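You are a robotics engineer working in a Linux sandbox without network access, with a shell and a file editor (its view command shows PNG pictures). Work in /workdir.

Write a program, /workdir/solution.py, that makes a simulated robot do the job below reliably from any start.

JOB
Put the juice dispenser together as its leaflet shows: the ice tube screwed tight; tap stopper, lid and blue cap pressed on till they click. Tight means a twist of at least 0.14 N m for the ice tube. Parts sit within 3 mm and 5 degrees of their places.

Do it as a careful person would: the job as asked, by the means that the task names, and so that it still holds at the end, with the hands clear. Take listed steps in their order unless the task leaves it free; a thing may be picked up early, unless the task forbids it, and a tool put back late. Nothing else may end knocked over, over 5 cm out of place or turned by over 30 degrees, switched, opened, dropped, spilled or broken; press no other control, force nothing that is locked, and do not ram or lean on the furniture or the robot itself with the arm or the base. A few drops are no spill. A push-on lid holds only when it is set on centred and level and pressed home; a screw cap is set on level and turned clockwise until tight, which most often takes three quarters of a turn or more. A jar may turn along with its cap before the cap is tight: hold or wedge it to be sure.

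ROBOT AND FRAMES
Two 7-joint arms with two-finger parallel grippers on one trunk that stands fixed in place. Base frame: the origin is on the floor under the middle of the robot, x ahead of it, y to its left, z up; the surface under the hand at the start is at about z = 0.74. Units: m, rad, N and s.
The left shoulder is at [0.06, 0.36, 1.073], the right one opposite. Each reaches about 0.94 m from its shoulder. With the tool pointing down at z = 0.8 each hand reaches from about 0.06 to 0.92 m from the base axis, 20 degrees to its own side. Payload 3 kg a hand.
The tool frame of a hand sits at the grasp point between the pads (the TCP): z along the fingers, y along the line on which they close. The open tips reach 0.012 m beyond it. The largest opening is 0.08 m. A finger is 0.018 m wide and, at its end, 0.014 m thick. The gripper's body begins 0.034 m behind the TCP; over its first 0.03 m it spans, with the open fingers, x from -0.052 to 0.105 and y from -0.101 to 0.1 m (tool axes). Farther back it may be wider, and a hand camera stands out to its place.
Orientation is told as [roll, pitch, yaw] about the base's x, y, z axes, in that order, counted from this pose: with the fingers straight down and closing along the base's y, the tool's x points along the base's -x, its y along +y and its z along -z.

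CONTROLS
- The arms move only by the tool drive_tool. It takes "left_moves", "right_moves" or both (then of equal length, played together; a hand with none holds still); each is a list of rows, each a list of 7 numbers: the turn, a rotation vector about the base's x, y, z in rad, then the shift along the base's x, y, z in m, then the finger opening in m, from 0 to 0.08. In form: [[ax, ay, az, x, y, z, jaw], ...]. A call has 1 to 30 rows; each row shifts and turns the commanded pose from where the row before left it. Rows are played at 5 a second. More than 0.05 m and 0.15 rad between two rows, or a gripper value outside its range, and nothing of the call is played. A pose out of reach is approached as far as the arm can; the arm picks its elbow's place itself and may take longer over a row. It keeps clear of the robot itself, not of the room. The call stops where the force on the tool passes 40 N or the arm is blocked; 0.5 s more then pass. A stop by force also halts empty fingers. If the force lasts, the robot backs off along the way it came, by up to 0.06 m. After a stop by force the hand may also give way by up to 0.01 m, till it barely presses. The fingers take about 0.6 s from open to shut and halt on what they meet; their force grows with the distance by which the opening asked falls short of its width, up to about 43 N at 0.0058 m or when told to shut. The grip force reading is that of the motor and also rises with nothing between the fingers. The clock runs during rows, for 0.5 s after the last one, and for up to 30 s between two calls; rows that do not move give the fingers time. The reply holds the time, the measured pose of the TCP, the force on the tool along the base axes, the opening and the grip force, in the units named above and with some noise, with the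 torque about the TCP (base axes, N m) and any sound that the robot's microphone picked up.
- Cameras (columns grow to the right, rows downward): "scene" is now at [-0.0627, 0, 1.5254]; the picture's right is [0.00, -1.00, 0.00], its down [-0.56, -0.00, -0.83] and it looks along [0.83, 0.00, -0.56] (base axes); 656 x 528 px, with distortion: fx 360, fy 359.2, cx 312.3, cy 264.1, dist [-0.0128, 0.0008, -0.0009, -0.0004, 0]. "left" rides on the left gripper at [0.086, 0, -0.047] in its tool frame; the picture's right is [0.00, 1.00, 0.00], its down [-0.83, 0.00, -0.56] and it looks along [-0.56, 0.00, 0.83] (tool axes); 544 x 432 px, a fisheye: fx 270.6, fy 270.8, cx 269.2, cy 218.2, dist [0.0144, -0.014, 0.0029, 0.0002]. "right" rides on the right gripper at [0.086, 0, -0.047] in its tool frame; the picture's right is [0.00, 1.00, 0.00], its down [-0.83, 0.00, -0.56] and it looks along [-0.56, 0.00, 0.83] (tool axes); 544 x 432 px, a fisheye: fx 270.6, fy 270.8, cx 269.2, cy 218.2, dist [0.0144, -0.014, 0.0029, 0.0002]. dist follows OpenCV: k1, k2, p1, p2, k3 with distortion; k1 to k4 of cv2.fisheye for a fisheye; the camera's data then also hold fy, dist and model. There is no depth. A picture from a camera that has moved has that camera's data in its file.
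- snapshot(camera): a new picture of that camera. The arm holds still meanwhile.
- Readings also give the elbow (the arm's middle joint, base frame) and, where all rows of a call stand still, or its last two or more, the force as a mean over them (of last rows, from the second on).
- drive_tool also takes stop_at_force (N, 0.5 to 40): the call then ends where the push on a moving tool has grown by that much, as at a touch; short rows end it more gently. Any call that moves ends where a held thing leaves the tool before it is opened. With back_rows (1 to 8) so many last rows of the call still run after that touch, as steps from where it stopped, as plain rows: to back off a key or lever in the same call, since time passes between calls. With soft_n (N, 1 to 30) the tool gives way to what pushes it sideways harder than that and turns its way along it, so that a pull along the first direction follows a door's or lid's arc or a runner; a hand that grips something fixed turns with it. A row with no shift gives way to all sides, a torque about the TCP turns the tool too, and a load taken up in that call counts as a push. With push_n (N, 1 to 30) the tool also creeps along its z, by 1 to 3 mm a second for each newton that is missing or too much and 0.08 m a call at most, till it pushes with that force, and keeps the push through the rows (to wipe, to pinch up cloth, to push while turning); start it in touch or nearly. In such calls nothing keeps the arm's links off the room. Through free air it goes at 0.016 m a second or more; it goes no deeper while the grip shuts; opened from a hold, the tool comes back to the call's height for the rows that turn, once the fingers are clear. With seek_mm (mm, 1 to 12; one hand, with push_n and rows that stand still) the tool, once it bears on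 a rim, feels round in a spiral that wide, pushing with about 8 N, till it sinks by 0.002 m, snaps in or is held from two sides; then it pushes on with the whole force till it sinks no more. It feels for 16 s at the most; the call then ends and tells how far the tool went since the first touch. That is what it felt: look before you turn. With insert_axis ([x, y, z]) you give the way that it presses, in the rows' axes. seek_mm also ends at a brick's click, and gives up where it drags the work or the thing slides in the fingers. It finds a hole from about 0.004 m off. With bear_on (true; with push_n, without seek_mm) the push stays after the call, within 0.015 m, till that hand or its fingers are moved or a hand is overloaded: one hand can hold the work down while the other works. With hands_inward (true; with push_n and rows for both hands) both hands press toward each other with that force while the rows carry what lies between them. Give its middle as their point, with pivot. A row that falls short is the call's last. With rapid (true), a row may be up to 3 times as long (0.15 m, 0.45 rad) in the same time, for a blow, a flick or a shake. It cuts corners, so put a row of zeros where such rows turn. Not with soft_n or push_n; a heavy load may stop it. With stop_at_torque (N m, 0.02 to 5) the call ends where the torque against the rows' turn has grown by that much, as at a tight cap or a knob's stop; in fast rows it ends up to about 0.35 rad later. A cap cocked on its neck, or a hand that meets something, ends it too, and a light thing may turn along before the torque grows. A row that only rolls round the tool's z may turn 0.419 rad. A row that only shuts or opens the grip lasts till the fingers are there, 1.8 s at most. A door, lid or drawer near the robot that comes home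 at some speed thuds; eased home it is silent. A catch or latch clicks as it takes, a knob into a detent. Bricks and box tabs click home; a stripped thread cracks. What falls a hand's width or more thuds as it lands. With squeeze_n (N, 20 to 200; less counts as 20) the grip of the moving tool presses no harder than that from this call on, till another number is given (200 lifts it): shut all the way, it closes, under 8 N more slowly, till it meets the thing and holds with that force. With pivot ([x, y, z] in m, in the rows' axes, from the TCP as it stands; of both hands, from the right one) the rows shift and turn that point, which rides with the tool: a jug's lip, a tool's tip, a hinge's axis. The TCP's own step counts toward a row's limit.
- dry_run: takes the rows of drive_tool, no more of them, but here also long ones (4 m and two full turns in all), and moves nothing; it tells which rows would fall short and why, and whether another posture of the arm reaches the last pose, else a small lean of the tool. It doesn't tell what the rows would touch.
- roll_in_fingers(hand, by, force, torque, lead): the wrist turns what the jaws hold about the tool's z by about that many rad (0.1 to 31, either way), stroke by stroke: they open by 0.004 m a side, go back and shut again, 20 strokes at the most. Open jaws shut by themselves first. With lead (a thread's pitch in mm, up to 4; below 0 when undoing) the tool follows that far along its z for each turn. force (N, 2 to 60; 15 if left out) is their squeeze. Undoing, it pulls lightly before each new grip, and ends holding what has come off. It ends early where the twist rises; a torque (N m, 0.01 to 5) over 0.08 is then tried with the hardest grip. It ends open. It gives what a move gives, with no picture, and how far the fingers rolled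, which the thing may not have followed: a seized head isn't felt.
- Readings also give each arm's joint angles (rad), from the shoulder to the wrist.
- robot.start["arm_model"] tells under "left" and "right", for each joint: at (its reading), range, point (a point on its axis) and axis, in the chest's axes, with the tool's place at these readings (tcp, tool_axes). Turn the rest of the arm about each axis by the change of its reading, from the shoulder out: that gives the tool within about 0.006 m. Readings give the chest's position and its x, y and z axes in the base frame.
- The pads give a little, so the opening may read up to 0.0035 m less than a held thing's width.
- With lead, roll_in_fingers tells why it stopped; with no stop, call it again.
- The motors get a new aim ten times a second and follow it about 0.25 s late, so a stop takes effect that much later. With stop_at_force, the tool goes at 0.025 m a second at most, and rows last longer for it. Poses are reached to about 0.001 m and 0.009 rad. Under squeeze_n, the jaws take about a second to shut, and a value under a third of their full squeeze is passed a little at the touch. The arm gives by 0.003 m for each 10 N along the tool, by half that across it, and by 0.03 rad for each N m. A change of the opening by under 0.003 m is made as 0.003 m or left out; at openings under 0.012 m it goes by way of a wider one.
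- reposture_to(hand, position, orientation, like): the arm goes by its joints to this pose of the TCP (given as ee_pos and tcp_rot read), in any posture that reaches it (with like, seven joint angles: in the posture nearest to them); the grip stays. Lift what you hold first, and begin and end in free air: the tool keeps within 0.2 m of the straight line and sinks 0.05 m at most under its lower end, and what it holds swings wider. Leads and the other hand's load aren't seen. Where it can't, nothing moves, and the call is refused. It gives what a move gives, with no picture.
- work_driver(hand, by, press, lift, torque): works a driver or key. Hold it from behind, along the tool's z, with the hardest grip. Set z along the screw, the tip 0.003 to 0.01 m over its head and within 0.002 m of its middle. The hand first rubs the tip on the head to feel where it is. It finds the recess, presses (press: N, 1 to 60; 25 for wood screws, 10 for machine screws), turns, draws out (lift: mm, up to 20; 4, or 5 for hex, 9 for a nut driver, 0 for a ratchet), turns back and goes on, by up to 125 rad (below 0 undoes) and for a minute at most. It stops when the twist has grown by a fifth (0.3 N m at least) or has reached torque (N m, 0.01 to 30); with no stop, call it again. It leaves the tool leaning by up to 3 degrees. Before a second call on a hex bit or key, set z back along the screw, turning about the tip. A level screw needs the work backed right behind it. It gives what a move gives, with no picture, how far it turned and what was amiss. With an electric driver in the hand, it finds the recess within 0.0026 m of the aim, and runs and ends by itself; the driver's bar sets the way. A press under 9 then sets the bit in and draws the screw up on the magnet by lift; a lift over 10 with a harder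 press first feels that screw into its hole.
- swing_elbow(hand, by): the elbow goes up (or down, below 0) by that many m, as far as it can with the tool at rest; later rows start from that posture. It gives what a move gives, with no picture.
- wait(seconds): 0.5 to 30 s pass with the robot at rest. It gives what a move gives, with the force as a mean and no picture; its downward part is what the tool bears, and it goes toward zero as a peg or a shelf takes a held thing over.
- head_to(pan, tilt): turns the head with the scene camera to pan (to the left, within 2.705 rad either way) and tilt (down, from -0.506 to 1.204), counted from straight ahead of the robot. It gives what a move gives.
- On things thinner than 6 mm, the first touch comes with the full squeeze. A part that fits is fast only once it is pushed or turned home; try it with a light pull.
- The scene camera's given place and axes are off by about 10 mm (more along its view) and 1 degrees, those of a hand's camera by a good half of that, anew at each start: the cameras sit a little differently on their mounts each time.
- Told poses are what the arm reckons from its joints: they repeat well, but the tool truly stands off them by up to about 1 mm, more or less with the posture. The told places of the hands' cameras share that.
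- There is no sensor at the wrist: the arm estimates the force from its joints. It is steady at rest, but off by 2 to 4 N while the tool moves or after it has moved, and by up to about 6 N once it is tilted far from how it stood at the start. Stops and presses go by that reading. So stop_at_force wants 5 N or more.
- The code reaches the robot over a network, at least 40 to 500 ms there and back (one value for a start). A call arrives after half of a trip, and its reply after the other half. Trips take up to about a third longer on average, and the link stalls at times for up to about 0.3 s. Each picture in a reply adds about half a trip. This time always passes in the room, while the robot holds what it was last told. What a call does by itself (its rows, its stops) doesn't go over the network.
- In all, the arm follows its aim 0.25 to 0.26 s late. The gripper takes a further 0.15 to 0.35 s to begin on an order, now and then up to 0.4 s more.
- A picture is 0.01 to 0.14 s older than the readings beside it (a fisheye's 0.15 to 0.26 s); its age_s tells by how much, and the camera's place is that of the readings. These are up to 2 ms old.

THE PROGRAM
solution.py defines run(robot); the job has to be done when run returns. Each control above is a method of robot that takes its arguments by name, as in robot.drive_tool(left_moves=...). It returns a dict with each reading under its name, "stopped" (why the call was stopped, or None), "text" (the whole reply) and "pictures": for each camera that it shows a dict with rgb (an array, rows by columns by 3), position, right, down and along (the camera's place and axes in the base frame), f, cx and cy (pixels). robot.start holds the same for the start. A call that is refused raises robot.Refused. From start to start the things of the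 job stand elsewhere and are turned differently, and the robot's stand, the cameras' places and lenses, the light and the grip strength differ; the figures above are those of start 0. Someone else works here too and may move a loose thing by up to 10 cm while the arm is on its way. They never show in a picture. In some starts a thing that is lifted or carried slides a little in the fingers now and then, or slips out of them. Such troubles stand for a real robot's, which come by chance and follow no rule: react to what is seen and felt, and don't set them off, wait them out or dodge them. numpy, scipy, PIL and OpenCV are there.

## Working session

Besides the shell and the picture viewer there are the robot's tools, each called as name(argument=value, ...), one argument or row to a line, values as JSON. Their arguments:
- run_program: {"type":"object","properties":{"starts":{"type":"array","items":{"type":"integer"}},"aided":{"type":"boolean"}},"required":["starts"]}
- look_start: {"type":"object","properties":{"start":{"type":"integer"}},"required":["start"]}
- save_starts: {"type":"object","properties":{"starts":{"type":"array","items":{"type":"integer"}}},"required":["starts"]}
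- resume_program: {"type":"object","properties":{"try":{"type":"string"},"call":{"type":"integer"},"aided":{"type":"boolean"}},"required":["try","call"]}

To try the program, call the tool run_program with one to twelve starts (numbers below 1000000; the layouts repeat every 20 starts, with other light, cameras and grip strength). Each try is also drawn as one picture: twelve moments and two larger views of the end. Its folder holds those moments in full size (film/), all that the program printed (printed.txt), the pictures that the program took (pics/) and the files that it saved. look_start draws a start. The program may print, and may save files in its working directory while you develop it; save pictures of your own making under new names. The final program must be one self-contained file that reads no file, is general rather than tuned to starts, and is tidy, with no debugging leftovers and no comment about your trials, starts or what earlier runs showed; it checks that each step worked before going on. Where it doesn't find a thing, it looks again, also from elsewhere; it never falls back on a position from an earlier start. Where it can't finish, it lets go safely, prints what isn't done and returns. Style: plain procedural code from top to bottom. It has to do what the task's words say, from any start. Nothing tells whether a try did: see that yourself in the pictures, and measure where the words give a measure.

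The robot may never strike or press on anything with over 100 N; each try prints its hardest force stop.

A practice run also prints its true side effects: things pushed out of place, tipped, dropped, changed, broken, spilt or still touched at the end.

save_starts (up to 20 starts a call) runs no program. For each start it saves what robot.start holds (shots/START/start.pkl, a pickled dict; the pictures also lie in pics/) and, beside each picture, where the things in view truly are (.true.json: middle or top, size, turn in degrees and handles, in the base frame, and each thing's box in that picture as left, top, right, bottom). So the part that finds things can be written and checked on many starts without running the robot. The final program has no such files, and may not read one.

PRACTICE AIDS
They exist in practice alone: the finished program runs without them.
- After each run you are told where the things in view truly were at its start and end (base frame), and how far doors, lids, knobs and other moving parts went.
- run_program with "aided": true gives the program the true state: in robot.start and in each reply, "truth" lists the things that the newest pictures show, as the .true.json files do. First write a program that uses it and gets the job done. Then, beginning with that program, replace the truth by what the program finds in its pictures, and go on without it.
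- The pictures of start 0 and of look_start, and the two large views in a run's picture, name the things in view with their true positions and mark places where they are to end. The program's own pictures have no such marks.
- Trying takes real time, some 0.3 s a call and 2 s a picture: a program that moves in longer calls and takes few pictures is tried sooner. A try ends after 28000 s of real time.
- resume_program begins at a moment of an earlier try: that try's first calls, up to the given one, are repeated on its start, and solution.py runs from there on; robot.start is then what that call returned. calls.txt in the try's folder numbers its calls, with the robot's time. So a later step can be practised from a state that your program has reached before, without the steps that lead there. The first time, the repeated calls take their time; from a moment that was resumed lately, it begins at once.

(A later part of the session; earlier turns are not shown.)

run_program(
  starts=[312,313,314,315,316,317,318,319,326,321,304,308],
  aided=true,
)

```text
start 312: the program ran to its end; ended at 524 s after 262 calls; force stops 0; side effects: none; picture: runs/049_start312/film.png
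truly, at the start (base frame, m): dispenser stand middle [0.507, 0.165, 0.808], turned 169.0 degrees; drip cup middle [0.357, -0.045, 0.754], turned -88.0 degrees; drip grid middle [0.362, -0.14, 0.773], turned -88.0 degrees; dispenser tank middle [0.448, 0.466, 0.811], turned -87.0 degrees; tap stopper middle [0.429, -0.103, 0.759], turned -88.0 degrees; ice tube middle [0.517, 0.349, 0.828], turned -87.0 degrees; dispenser lid middle [0.516, -0.057, 0.759], turned -88.0 degrees; ice tube cap middle [0.481, -0.181, 0.753], turned -88.0 degrees; dispenser leaflet middle [0.754, 0.196, 0.873], turned -95.0 degrees; dispenser parts tray middle [0.449, -0.107, 0.754], turned -88.0 degrees; ripe mango bottle middle [0.535, -0.51, 0.814], turned -40.0 degrees; dispenser tank tray middle [0.428, 0.425, 0.747], turned -87.0 degrees
truly, at the end (base frame, m): dispenser stand middle [0.498, 0.154, 0.808], turned -81.0 degrees; drip cup middle [0.438, 0.144, 0.762], turned -56.0 degrees; drip grid middle [0.437, 0.144, 0.771], turned -16.0 degrees; dispenser tank middle [0.51, 0.156, 0.912], turned -82.0 degrees; tap stopper middle [0.437, 0.146, 0.882], turned -66.0 degrees; ice tube middle [0.533, 0.159, 0.934], turned -86.0 degrees; dispenser lid middle [0.533, 0.159, 0.986], turned -54.0 degrees; ice tube cap middle [0.533, 0.159, 1.016], turned -94.0 degrees; ripe mango bottle middle [0.535, -0.51, 0.814], turned -40.0 degrees; dispenser tank tray middle [0.428, 0.425, 0.747], turned -87.0 degrees; green mango bottle middle [0.535, -0.595, 0.814], turned -15.0 degrees; green mango bottle middle [0.695, -0.51, 0.814], turned 10.0 degrees; mango milk bottle middle [0.535, -0.68, 0.814], turned 60.0 degrees
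Trouble: the left hand was stopped: stopped in row 3 (left hand): the held thing left the tool; the commanded pose is now the measured one
The dispenser is put together.

start 313: the program ran to its end; ended at 423 s after 236 calls; force stops 0; side effects: none; picture: runs/049_start313/film.png
truly, at the start (base frame, m): dispenser stand middle [0.57, 0.211, 0.808], turned -95.0 degrees; drip cup middle [0.459, -0.013, 0.754], turned -94.0 degrees; drip grid middle [0.454, -0.108, 0.773], turned -94.0 degrees; dispenser tank middle [0.562, 0.562, 0.811], turned -86.0 degrees; tap stopper middle [0.524, -0.078, 0.759], turned -94.0 degrees; ice tube middle [0.633, 0.447, 0.828], turned -86.0 degrees; dispenser lid middle [0.615, -0.041, 0.759], turned -94.0 degrees; ice tube cap middle [0.569, -0.161, 0.753], turned -94.0 degrees; dispenser tank tray middle [0.543, 0.521, 0.747], turned -86.0 degrees; dispenser leaflet middle [0.859, 0.205, 0.873], turned -84.0 degrees; dispenser parts tray middle [0.544, -0.084, 0.754], turned -94.0 degrees; ripe mango bottle middle [0.635, -0.46, 0.814], turned -40.0 degrees
truly, at the end (base frame, m): dispenser stand middle [0.522, 0.254, 0.808], turned -72.0 degrees; drip cup middle [0.464, 0.235, 0.762], turned -65.0 degrees; drip grid middle [0.464, 0.235, 0.771], turned -49.0 degrees; dispenser tank middle [0.533, 0.258, 0.912], turned -73.0 degrees; tap stopper middle [0.463, 0.236, 0.882], turned -87.0 degrees; ice tube middle [0.555, 0.264, 0.934], turned -97.0 degrees; dispenser lid middle [0.555, 0.264, 0.986], turned -62.0 degrees; ice tube cap middle [0.555, 0.264, 1.016], turned -84.0 degrees; ripe mango bottle middle [0.635, -0.46, 0.814], turned -40.0 degrees; dispenser tank tray middle [0.543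, 0.521, 0.747], turned -86.0 degrees; green mango bottle middle [0.635, -0.545, 0.814], turned -15.0 degrees
The dispenser is put together.

start 314: the program ran to its end; ended at 1028 s after 327 calls; force stops 0; side effects: none; picture: runs/049_start314/film.png
truly, at the start (base frame, m): dispenser stand middle [0.409, 0.215, 0.808], turned 41.0 degrees; drip cup middle [0.355, 0.015, 0.754], turned -90.0 degrees; drip grid middle [0.357, -0.08, 0.773], turned -90.0 degrees; dispenser tank middle [0.467, 0.52, 0.811], turned -90.0 degrees; tap stopper middle [0.425, -0.045, 0.759], turned -90.0 degrees; ice tube middle [0.53, 0.4, 0.828], turned -90.0 degrees; dispenser lid middle [0.513, -0.002, 0.759], turned -90.0 degrees; ice tube cap middle [0.475, -0.125, 0.753], turned -90.0 degrees; dispenser leaflet middle [0.742, 0.268, 0.873], turned -83.0 degrees; dispenser parts tray middle [0.445, -0.05, 0.754], turned -90.0 degrees; dispenser tank tray middle [0.445, 0.48, 0.747], turned -90.0 degrees; ripe mango bottle middle [0.535, -0.46, 0.814], turned -40.0 degrees; green mango bottle middle [0.695, -0.46, 0.814], turned 10.0 degrees
truly, at the end (base frame, m): dispenser stand middle [0.466, 0.216, 0.808], turned -69.0 degrees; drip cup middle [0.408, 0.193, 0.762], turned -70.0 degrees; drip grid middle [0.409, 0.193, 0.771], turned -22.0 degrees; dispenser tank middle [0.478, 0.22, 0.912], turned -71.0 degrees; tap stopper middle [0.408, 0.195, 0.882], turned -71.0 degrees; ice tube middle [0.5, 0.227, 0.934], turned -108.0 degrees; dispenser lid middle [0.593, 0.133, 0.758], turned -52.0 degrees; ice tube cap middle [0.475, -0.125, 0.753], turned -90.0 degrees; ripe mango bottle middle [0.535, -0.46, 0.814], turned -40.0 degrees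; green mango bottle middle [0.535, -0.545, 0.814], turned -15.0 degrees; dispenser tank tray middle [0.445, 0.48, 0.747], turned -90.0 degrees; mango milk bottle middle [0.535, -0.63, 0.814], turned 60.0 degrees; green mango bottle middle [0.695, -0.46, 0.814], turned 10.0 degrees; mango milk bottle middle [0.695, -0.545, 0.814], turned 35.0 degrees
Trouble: the lid slipped out of the fingers
Trouble: the lid lay where no hand could get round it
Trouble: the lid lay where no hand could get round it
Trouble: the lid lay where no hand could get round it
Trouble: the lid lay where no hand could get round it
Trouble: the lid lay where no hand could get round it
Trouble: the lid lay where no hand could get round it
Trouble: the lid lay where no hand could get round it
Not done: lid, cap.

start 315: the program ran to its end; ended at 431 s after 236 calls; force stops 0; side effects: none; picture: runs/049_start315/film.png
truly, at the start (base frame, m): dispenser stand middle [0.528, 0.205, 0.808], turned -129.0 degrees; drip cup middle [0.402, 0.009, 0.754], turned -92.0 degrees; drip grid middle [0.4, -0.086, 0.773], turned -92.0 degrees; dispenser tank middle [0.488, 0.54, 0.811], turned -88.0 degrees; tap stopper middle [0.469, -0.053, 0.759], turned -92.0 degrees; ice tube middle [0.556, 0.422, 0.828], turned -88.0 degrees; dispenser lid middle [0.559, -0.014, 0.759], turned -92.0 degrees; ice tube cap middle [0.516, -0.135, 0.753], turned -92.0 degrees; ripe mango bottle middle [0.585, -0.46, 0.814], turned -40.0 degrees; dispenser parts tray middle [0.489, -0.059, 0.754], turned -92.0 degrees; green mango bottle middle [0.745, -0.46, 0.814], turned 10.0 degrees; dispenser leaflet middle [0.799, 0.185, 0.873], turned -90.0 degrees; green mango bottle middle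 [0.585, -0.545, 0.814], turned -15.0 degrees; dispenser tank tray middle [0.468, 0.499, 0.747], turned -88.0 degrees; mango milk bottle middle [0.745, -0.545, 0.814], turned 35.0 degrees
truly, at the end (base frame, m): dispenser stand middle [0.515, 0.215, 0.808], turned -74.0 degrees; drip cup middle [0.456, 0.196, 0.762], turned -72.0 degrees; drip grid middle [0.456, 0.196, 0.771], turned -45.0 degrees; dispenser tank middle [0.527, 0.218, 0.912], turned -75.0 degrees; tap stopper middle [0.456, 0.2, 0.882], turned -94.0 degrees; ice tube middle [0.549, 0.224, 0.934], turned -97.0 degrees; dispenser lid middle [0.549, 0.224, 0.986], turned -57.0 degrees; ice tube cap middle [0.549, 0.224, 1.016], turned -89.0 degrees; ripe mango bottle middle [0.585, -0.46, 0.814], turned -40.0 degrees; dispenser tank tray middle [0.468, 0.499, 0.747], turned -88.0 degrees; green mango bottle middle [0.585, -0.545, 0.814], turned -15.0 degrees; mango milk bottle middle [0.585, -0.63, 0.814], turned 60.0 degrees
The dispenser is put together.

start 316: the program ran to its end; ended at 497 s after 260 calls; force stops 0; side effects: none; picture: runs/049_start316/film.png
truly, at the start (base frame, m): dispenser stand middle [0.498, 0.131, 0.808], turned 65.0 degrees; drip cup middle [0.407, -0.089, 0.754], turned -90.0 degrees; drip grid middle [0.409, -0.184, 0.773], turned -90.0 degrees; dispenser tank middle [0.497, 0.436, 0.811], turned -90.0 degrees; tap stopper middle [0.477, -0.149, 0.759], turned -90.0 degrees; ice tube middle [0.56, 0.316, 0.828], turned -90.0 degrees; dispenser lid middle [0.565, -0.106, 0.759], turned -90.0 degrees; ice tube cap middle [0.527, -0.229, 0.753], turned -90.0 degrees; dispenser parts tray middle [0.497, -0.154, 0.754], turned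 -90.0 degrees; dispenser tank tray middle [0.475, 0.397, 0.747], turned -90.0 degrees; dispenser leaflet middle [0.801, 0.078, 0.873], turned -95.0 degrees; ripe mango bottle middle [0.585, -0.56, 0.814], turned -40.0 degrees
truly, at the end (base frame, m): dispenser stand middle [0.483, 0.123, 0.808], turned -64.0 degrees; drip cup middle [0.429, 0.096, 0.762], turned -33.0 degrees; drip grid middle [0.429, 0.096, 0.771], turned 10.0 degrees; dispenser tank middle [0.495, 0.129, 0.912], turned -65.0 degrees; tap stopper middle [0.428, 0.098, 0.882], turned -52.0 degrees; ice tube middle [0.516, 0.139, 0.934], turned -99.0 degrees; dispenser lid middle [0.516, 0.139, 0.986], turned -59.0 degrees; ice tube cap middle [0.516, 0.139, 1.016], turned -88.0 degrees; dispenser tank tray middle [0.475, 0.397, 0.747], turned -90.0 degrees; ripe mango bottle middle [0.585, -0.56, 0.814], turned -40.0 degrees; dispenser parts tray middle [0.497, -0.154, 0.754], turned -90.0 degrees; green mango bottle middle [0.585, -0.645, 0.814], turned -15.0 degrees
Trouble: the left camera's pictures of the stand do not agree
Trouble: the left camera's pictures of the stand do not agree
The dispenser is put together.

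start 317: the program ran to its end; ended at 416 s after 239 calls; force stops 0; side effects: none; picture: runs/049_start317/film.png
truly, at the start (base frame, m): dispenser stand middle [0.575, 0.114, 0.808], turned 163.0 degrees; drip cup middle [0.45, -0.117, 0.754], turned -89.0 degrees; drip grid middle [0.454, -0.212, 0.773], turned -89.0 degrees; dispenser tank middle [0.559, 0.445, 0.811], turned -93.0 degrees; tap stopper middle [0.521, -0.175, 0.759], turned -89.0 degrees; ice tube middle [0.617, 0.322, 0.828], turned -93.0 degrees; dispenser lid middle [0.608, -0.13, 0.759], turned -89.0 degrees; ice tube cap middle [0.574, -0.254, 0.753], turned -89.0 degrees; dispenser parts tray middle [0.542, -0.18, 0.754], turned -89.0 degrees; dispenser tank tray middle [0.535, 0.406, 0.747], turned -93.0 degrees; dispenser leaflet middle [0.828, 0.038, 0.873], turned -86.0 degrees; ripe mango bottle middle [0.635, -0.56, 0.814], turned -40.0 degrees
truly, at the end (base frame, m): dispenser stand middle [0.565, 0.108, 0.808], turned -78.0 degrees; drip cup middle [0.505, 0.096, 0.762], turned -49.0 degrees; drip grid middle [0.505, 0.096, 0.771], turned -19.0 degrees; dispenser tank middle [0.577, 0.111, 0.912], turned -78.0 degrees; tap stopper middle [0.505, 0.095, 0.882], turned -77.0 degrees; ice tube middle [0.6, 0.116, 0.934], turned -89.0 degrees; dispenser lid middle [0.6, 0.116, 0.986], turned -60.0 degrees; ice tube cap middle [0.6, 0.116, 1.016], turned -99.0 degrees; dispenser tank tray middle [0.535, 0.406, 0.747], turned -93.0 degrees; ripe mango bottle middle [0.635, -0.56, 0.814], turned -40.0 degrees; dispenser parts tray middle [0.542, -0.18, 0.754], turned -89.0 degrees
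The dispenser is put together.

start 318: the program ran to its end; ended at 537 s after 249 calls; force stops 0; side effects: none; picture: runs/049_start318/film.png
truly, at the start (base frame, m): dispenser stand middle [0.449, 0.167, 0.808], turned 110.0 degrees; drip cup middle [0.402, -0.011, 0.754], turned -89.0 degrees; drip grid middle [0.405, -0.106, 0.773], turned -89.0 degrees; dispenser tank middle [0.506, 0.465, 0.811], turned -93.0 degrees; tap stopper middle [0.473, -0.07, 0.759], turned -89.0 degrees; ice tube middle [0.563, 0.342, 0.828], turned -93.0 degrees; dispenser lid middle [0.56, -0.025, 0.759], turned -89.0 degrees; ice tube cap middle [0.524, -0.149, 0.753], turned -89.0 degrees; dispenser leaflet middle [0.786, 0.177, 0.873], turned -84.0 degrees; ripe mango bottle middle [0.585, -0.51, 0.814], turned -40.0 degrees; dispenser tank tray middle [0.482, 0.426, 0.747], turned -93.0 degrees; green mango bottle middle [0.745, -0.51, 0.814], turned 10.0 degrees; dispenser parts tray middle [0.493, -0.074, 0.754], turned -89.0 degrees
truly, at the end (base frame, m): dispenser stand middle [0.505, 0.174, 0.808], turned -65.0 degrees; drip cup middle [0.45, 0.148, 0.762], turned -59.0 degrees; drip grid middle [0.451, 0.148, 0.771], turned -23.0 degrees; dispenser tank middle [0.516, 0.179, 0.912], turned -65.0 degrees; tap stopper middle [0.449, 0.148, 0.882], turned -77.0 degrees; ice tube middle [0.537, 0.189, 0.934], turned -134.0 degrees; dispenser lid middle [0.537, 0.189, 0.986], turned -53.0 degrees; ice tube cap middle [0.537, 0.189, 1.016], turned -95.0 degrees; ripe mango bottle middle [0.585, -0.51, 0.814], turned -40.0 degrees; dispenser tank tray middle [0.482, 0.426, 0.747], turned -93.0 degrees; green mango bottle middle [0.585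, -0.595, 0.814], turned -15.0 degrees
The dispenser is put together.

start 319: the program ran to its end; ended at 585 s after 263 calls; force stops 0; side effects: none; picture: runs/049_start319/film.png
truly, at the start (base frame, m): dispenser stand middle [0.474, 0.158, 0.808], turned 140.0 degrees; drip cup middle [0.456, -0.04, 0.754], turned -89.0 degrees; drip grid middle [0.459, -0.135, 0.773], turned -89.0 degrees; dispenser tank middle [0.552, 0.511, 0.811], turned -90.0 degrees; tap stopper middle [0.526, -0.099, 0.759], turned -89.0 degrees; ice tube middle [0.615, 0.391, 0.828], turned -90.0 degrees; dispenser lid middle [0.614, -0.055, 0.759], turned -89.0 degrees; ice tube cap middle [0.577, -0.178, 0.753], turned -89.0 degrees; dispenser parts tray middle [0.546, -0.104, 0.754], turned -89.0 degrees; dispenser tank tray middle [0.53, 0.471, 0.747], turned -90.0 degrees; dispenser leaflet middle [0.838, 0.09, 0.873], turned -87.0 degrees; ripe mango bottle middle [0.635, -0.51, 0.814], turned -40.0 degrees
truly, at the end (base frame, m): dispenser stand middle [0.5, 0.178, 0.808], turned -73.0 degrees; drip cup middle [0.443, 0.16, 0.762], turned -71.0 degrees; drip grid middle [0.442, 0.159, 0.771], turned -40.0 degrees; dispenser tank middle [0.512, 0.181, 0.912], turned -73.0 degrees; tap stopper middle [0.442, 0.16, 0.882], turned -90.0 degrees; ice tube middle [0.535, 0.188, 0.934], turned -93.0 degrees; dispenser lid middle [0.535, 0.188, 0.986], turned -58.0 degrees; ice tube cap middle [0.535, 0.188, 1.016], turned -89.0 degrees; dispenser tank tray middle [0.53, 0.471, 0.747], turned -90.0 degrees; ripe mango bottle middle [0.635, -0.51, 0.814], turned -40.0 degrees; green mango bottle middle [0.635, -0.595, 0.814], turned -15.0 degrees
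The dispenser is put together.

start 326: the program ran to its end; ended at 562 s after 250 calls; force stops 0; side effects: none; picture: runs/049_start326/film.png
truly, at the start (base frame, m): dispenser stand middle [0.438, 0.098, 0.808], turned -109.0 degrees; drip cup middle [0.405, -0.097, 0.754], turned -90.0 degrees; drip grid middle [0.406, -0.192, 0.773], turned -90.0 degrees; dispenser tank middle [0.519, 0.394, 0.811], turned -93.0 degrees; tap stopper middle [0.474, -0.158, 0.759], turned -90.0 degrees; ice tube middle [0.575, 0.271, 0.828], turned -93.0 degrees; dispenser lid middle [0.562, -0.115, 0.759], turned -90.0 degrees; ice tube cap middle [0.524, -0.238, 0.753], turned -90.0 degrees; dispenser parts tray middle [0.494, -0.163, 0.754], turned -90.0 degrees; dispenser tank tray middle [0.495, 0.355, 0.747], turned -93.0 degrees; dispenser leaflet middle [0.774, 0.058, 0.873], turned -90.0 degrees; ripe mango bottle middle [0.585, -0.56, 0.814], turned -40.0 degrees
truly, at the end (base frame, m): dispenser stand middle [0.479, 0.092, 0.808], turned -74.0 degrees; drip cup middle [0.421, 0.076, 0.762], turned -40.0 degrees; drip grid middle [0.421, 0.076, 0.771], turned 1.0 degrees; dispenser tank middle [0.492, 0.096, 0.912], turned -75.0 degrees; tap stopper middle [0.42, 0.077, 0.882], turned -60.0 degrees; ice tube middle [0.514, 0.102, 0.934], turned -95.0 degrees; dispenser lid middle [0.514, 0.102, 0.986], turned -61.0 degrees; ice tube cap middle [0.514, 0.102, 1.016], turned -90.0 degrees; dispenser tank tray middle [0.495, 0.355, 0.747], turned -93.0 degrees; ripe mango bottle middle [0.585, -0.56, 0.814], turned -40.0 degrees; dispenser parts tray middle [0.494, -0.163, 0.754], turned -90.0 degrees; green mango bottle middle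 [0.585, -0.645, 0.814], turned -15.0 degrees
The dispenser is put together.

start 321: the program ran to its end; ended at 670 s after 288 calls; force stops 0; side effects: none; picture: runs/049_start321/film.png
truly, at the start (base frame, m): dispenser stand middle [0.493, 0.116, 0.808], turned 63.0 degrees; drip cup middle [0.406, -0.119, 0.754], turned -89.0 degrees; drip grid middle [0.41, -0.213, 0.773], turned -89.0 degrees; dispenser tank middle [0.497, 0.427, 0.811], turned -81.0 degrees; tap stopper middle [0.478, -0.177, 0.759], turned -89.0 degrees; ice tube middle [0.578, 0.318, 0.828], turned -81.0 degrees; dispenser lid middle [0.564, -0.132, 0.759], turned -89.0 degrees; ice tube cap middle [0.53, -0.256, 0.753], turned -89.0 degrees; dispenser leaflet middle [0.783, 0.066, 0.873], turned -89.0 degrees; dispenser parts tray middle [0.498, -0.181, 0.754], turned -89.0 degrees; dispenser tank tray middle [0.482, 0.384, 0.747], turned -81.0 degrees; ripe mango bottle middle [0.585, -0.56, 0.814], turned -40.0 degrees
truly, at the end (base frame, m): dispenser stand middle [0.476, 0.102, 0.808], turned -69.0 degrees; drip cup middle [0.418, 0.08, 0.762], turned -29.0 degrees; drip grid middle [0.419, 0.08, 0.771], turned 11.0 degrees; dispenser tank middle [0.488, 0.106, 0.912], turned -69.0 degrees; tap stopper middle [0.419, 0.079, 0.882], turned -60.0 degrees; ice tube middle [0.509, 0.114, 0.934], turned -79.0 degrees; dispenser lid middle [0.509, 0.114, 0.986], turned -52.0 degrees; ice tube cap middle [0.509, 0.114, 1.016], turned -94.0 degrees; dispenser tank tray middle [0.482, 0.384, 0.747], turned -81.0 degrees; ripe mango bottle middle [0.585, -0.56, 0.814], turned -40.0 degrees; dispenser parts tray middle [0.498, -0.181, 0.754], turned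 -89.0 degrees; green mango bottle middle [0.585, -0.645, 0.814], turned -15.0 degrees
Trouble: the left camera's pictures of the stand do not agree
Trouble: the left camera's pictures of the stand do not agree
Trouble: the hand touched something on its way to the cup
The dispenser is put together.

start 304: the program ran to its end; ended at 690 s after 330 calls; force stops 0; side effects: none; picture: runs/049_start304/film.png
truly, at the start (base frame, m): dispenser stand middle [0.445, 0.05, 0.808], turned 64.0 degrees; drip cup middle [0.403, -0.154, 0.754], turned -92.0 degrees; drip grid middle [0.403, -0.249, 0.773], turned -92.0 degrees; dispenser tank middle [0.522, 0.366, 0.811], turned -92.0 degrees; tap stopper middle [0.472, -0.216, 0.759], turned -92.0 degrees; ice tube middle [0.581, 0.244, 0.828], turned -92.0 degrees; dispenser lid middle [0.561, -0.176, 0.759], turned -92.0 degrees; ice tube cap middle [0.519, -0.298, 0.753], turned -92.0 degrees; dispenser parts tray middle [0.492, -0.222, 0.754], turned -92.0 degrees; ripe mango bottle middle [0.585, -0.61, 0.814], turned -40.0 degrees
truly, at the end (base frame, m): dispenser stand middle [0.463, 0.054, 0.808], turned -70.0 degrees; drip cup middle [0.406, 0.032, 0.762], turned -29.0 degrees; drip grid middle [0.405, 0.033, 0.771], turned 164.0 degrees; dispenser tank middle [0.474, 0.058, 0.912], turned -69.0 degrees; tap stopper middle [0.405, 0.032, 0.882], turned -60.0 degrees; ice tube middle [0.496, 0.066, 0.934], turned -90.0 degrees; dispenser lid middle [0.496, 0.066, 0.986], turned -56.0 degrees; ice tube cap middle [0.496, 0.066, 1.016], turned -94.0 degrees; dispenser tank tray middle [0.499, 0.326, 0.747], turned -92.0 degrees; dispenser parts tray middle [0.492, -0.222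, 0.754], turned -92.0 degrees; ripe mango bottle middle [0.585, -0.61, 0.814], turned -40.0 degrees
Trouble: the hand touched something on its way to the cup
Trouble: the right hand was stopped: stopped in row 1 (right hand): the held thing left the tool; the commanded pose is now the measured one
Trouble: the left hand was stopped: stopped in row 4 (left hand): the held thing left the tool; the commanded pose is now the measured one
The dispenser is put together.

start 308: the program ran to its end; ended at 409 s after 219 calls; force stops 0; side effects: none; picture: runs/049_start308/film.png
truly, at the start (base frame, m): dispenser stand middle [0.681, 0.126, 0.808], turned -78.0 degrees; drip cup middle [0.605, -0.085, 0.754], turned -90.0 degrees; drip grid middle [0.607, -0.18, 0.773], turned -90.0 degrees; dispenser tank middle [0.719, 0.436, 0.811], turned -90.0 degrees; tap stopper middle [0.675, -0.145, 0.759], turned -90.0 degrees; ice tube middle [0.782, 0.316, 0.828], turned -90.0 degrees; dispenser lid middle [0.763, -0.102, 0.759], turned -90.0 degrees; ice tube cap middle [0.725, -0.225, 0.753], turned -90.0 degrees; dispenser parts tray middle [0.695, -0.15, 0.754], turned -90.0 degrees; dispenser tank tray middle [0.697, 0.396, 0.747], turned -90.0 degrees
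truly, at the end (base frame, m): dispenser stand middle [0.681, 0.127, 0.808], turned -79.0 degrees; drip cup middle [0.62, 0.116, 0.762], turned -76.0 degrees; drip grid middle [0.621, 0.116, 0.771], turned -87.0 degrees; dispenser tank middle [0.693, 0.129, 0.912], turned -79.0 degrees; tap stopper middle [0.621, 0.115, 0.882], turned -88.0 degrees; ice tube middle [0.716, 0.133, 0.934], turned -88.0 degrees; dispenser lid middle [0.716, 0.133, 0.986], turned -63.0 degrees; ice tube cap middle [0.716, 0.133, 1.016], turned -105.0 degrees
The dispenser is put together.
```

```bash
cd /workdir; ls; wc -l src/*; cat dev/tr.sh; ls runs | tail -20
```

```text
__pycache__
dev
moves.txt
pics
runs
shots
solution.py
src
src_v1
src_v2
src_v3
src_v4
src_v5
start0
trace.txt
  173 src/10_head.py
  319 src/20_vision.py
  278 src/30_motion.py
  278 src/40_find.py
  550 src/50_job.py
 1598 total
#!/bin/sh
# usage: tr.sh run from-pattern
sed -n "/$2/,\$p" runs/$1/trace.txt | grep -v "^  File\|^    [a-z~^]\|every row is in reach" | sed -E 's/the force on the tool changed by as much.*/touch>/; s/ (length|contrast)=[0-9.]+//g' | cut -c1-${3:-170}
045_start1001
045_start1006
046_start1001
046_start1003
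046_start1006
046_start1009
047_start1003
048_start1003
049_start304
049_start308
049_start312
049_start313
049_start314
049_start315
049_start316
049_start317
049_start318
049_start319
049_start321
049_start326
```

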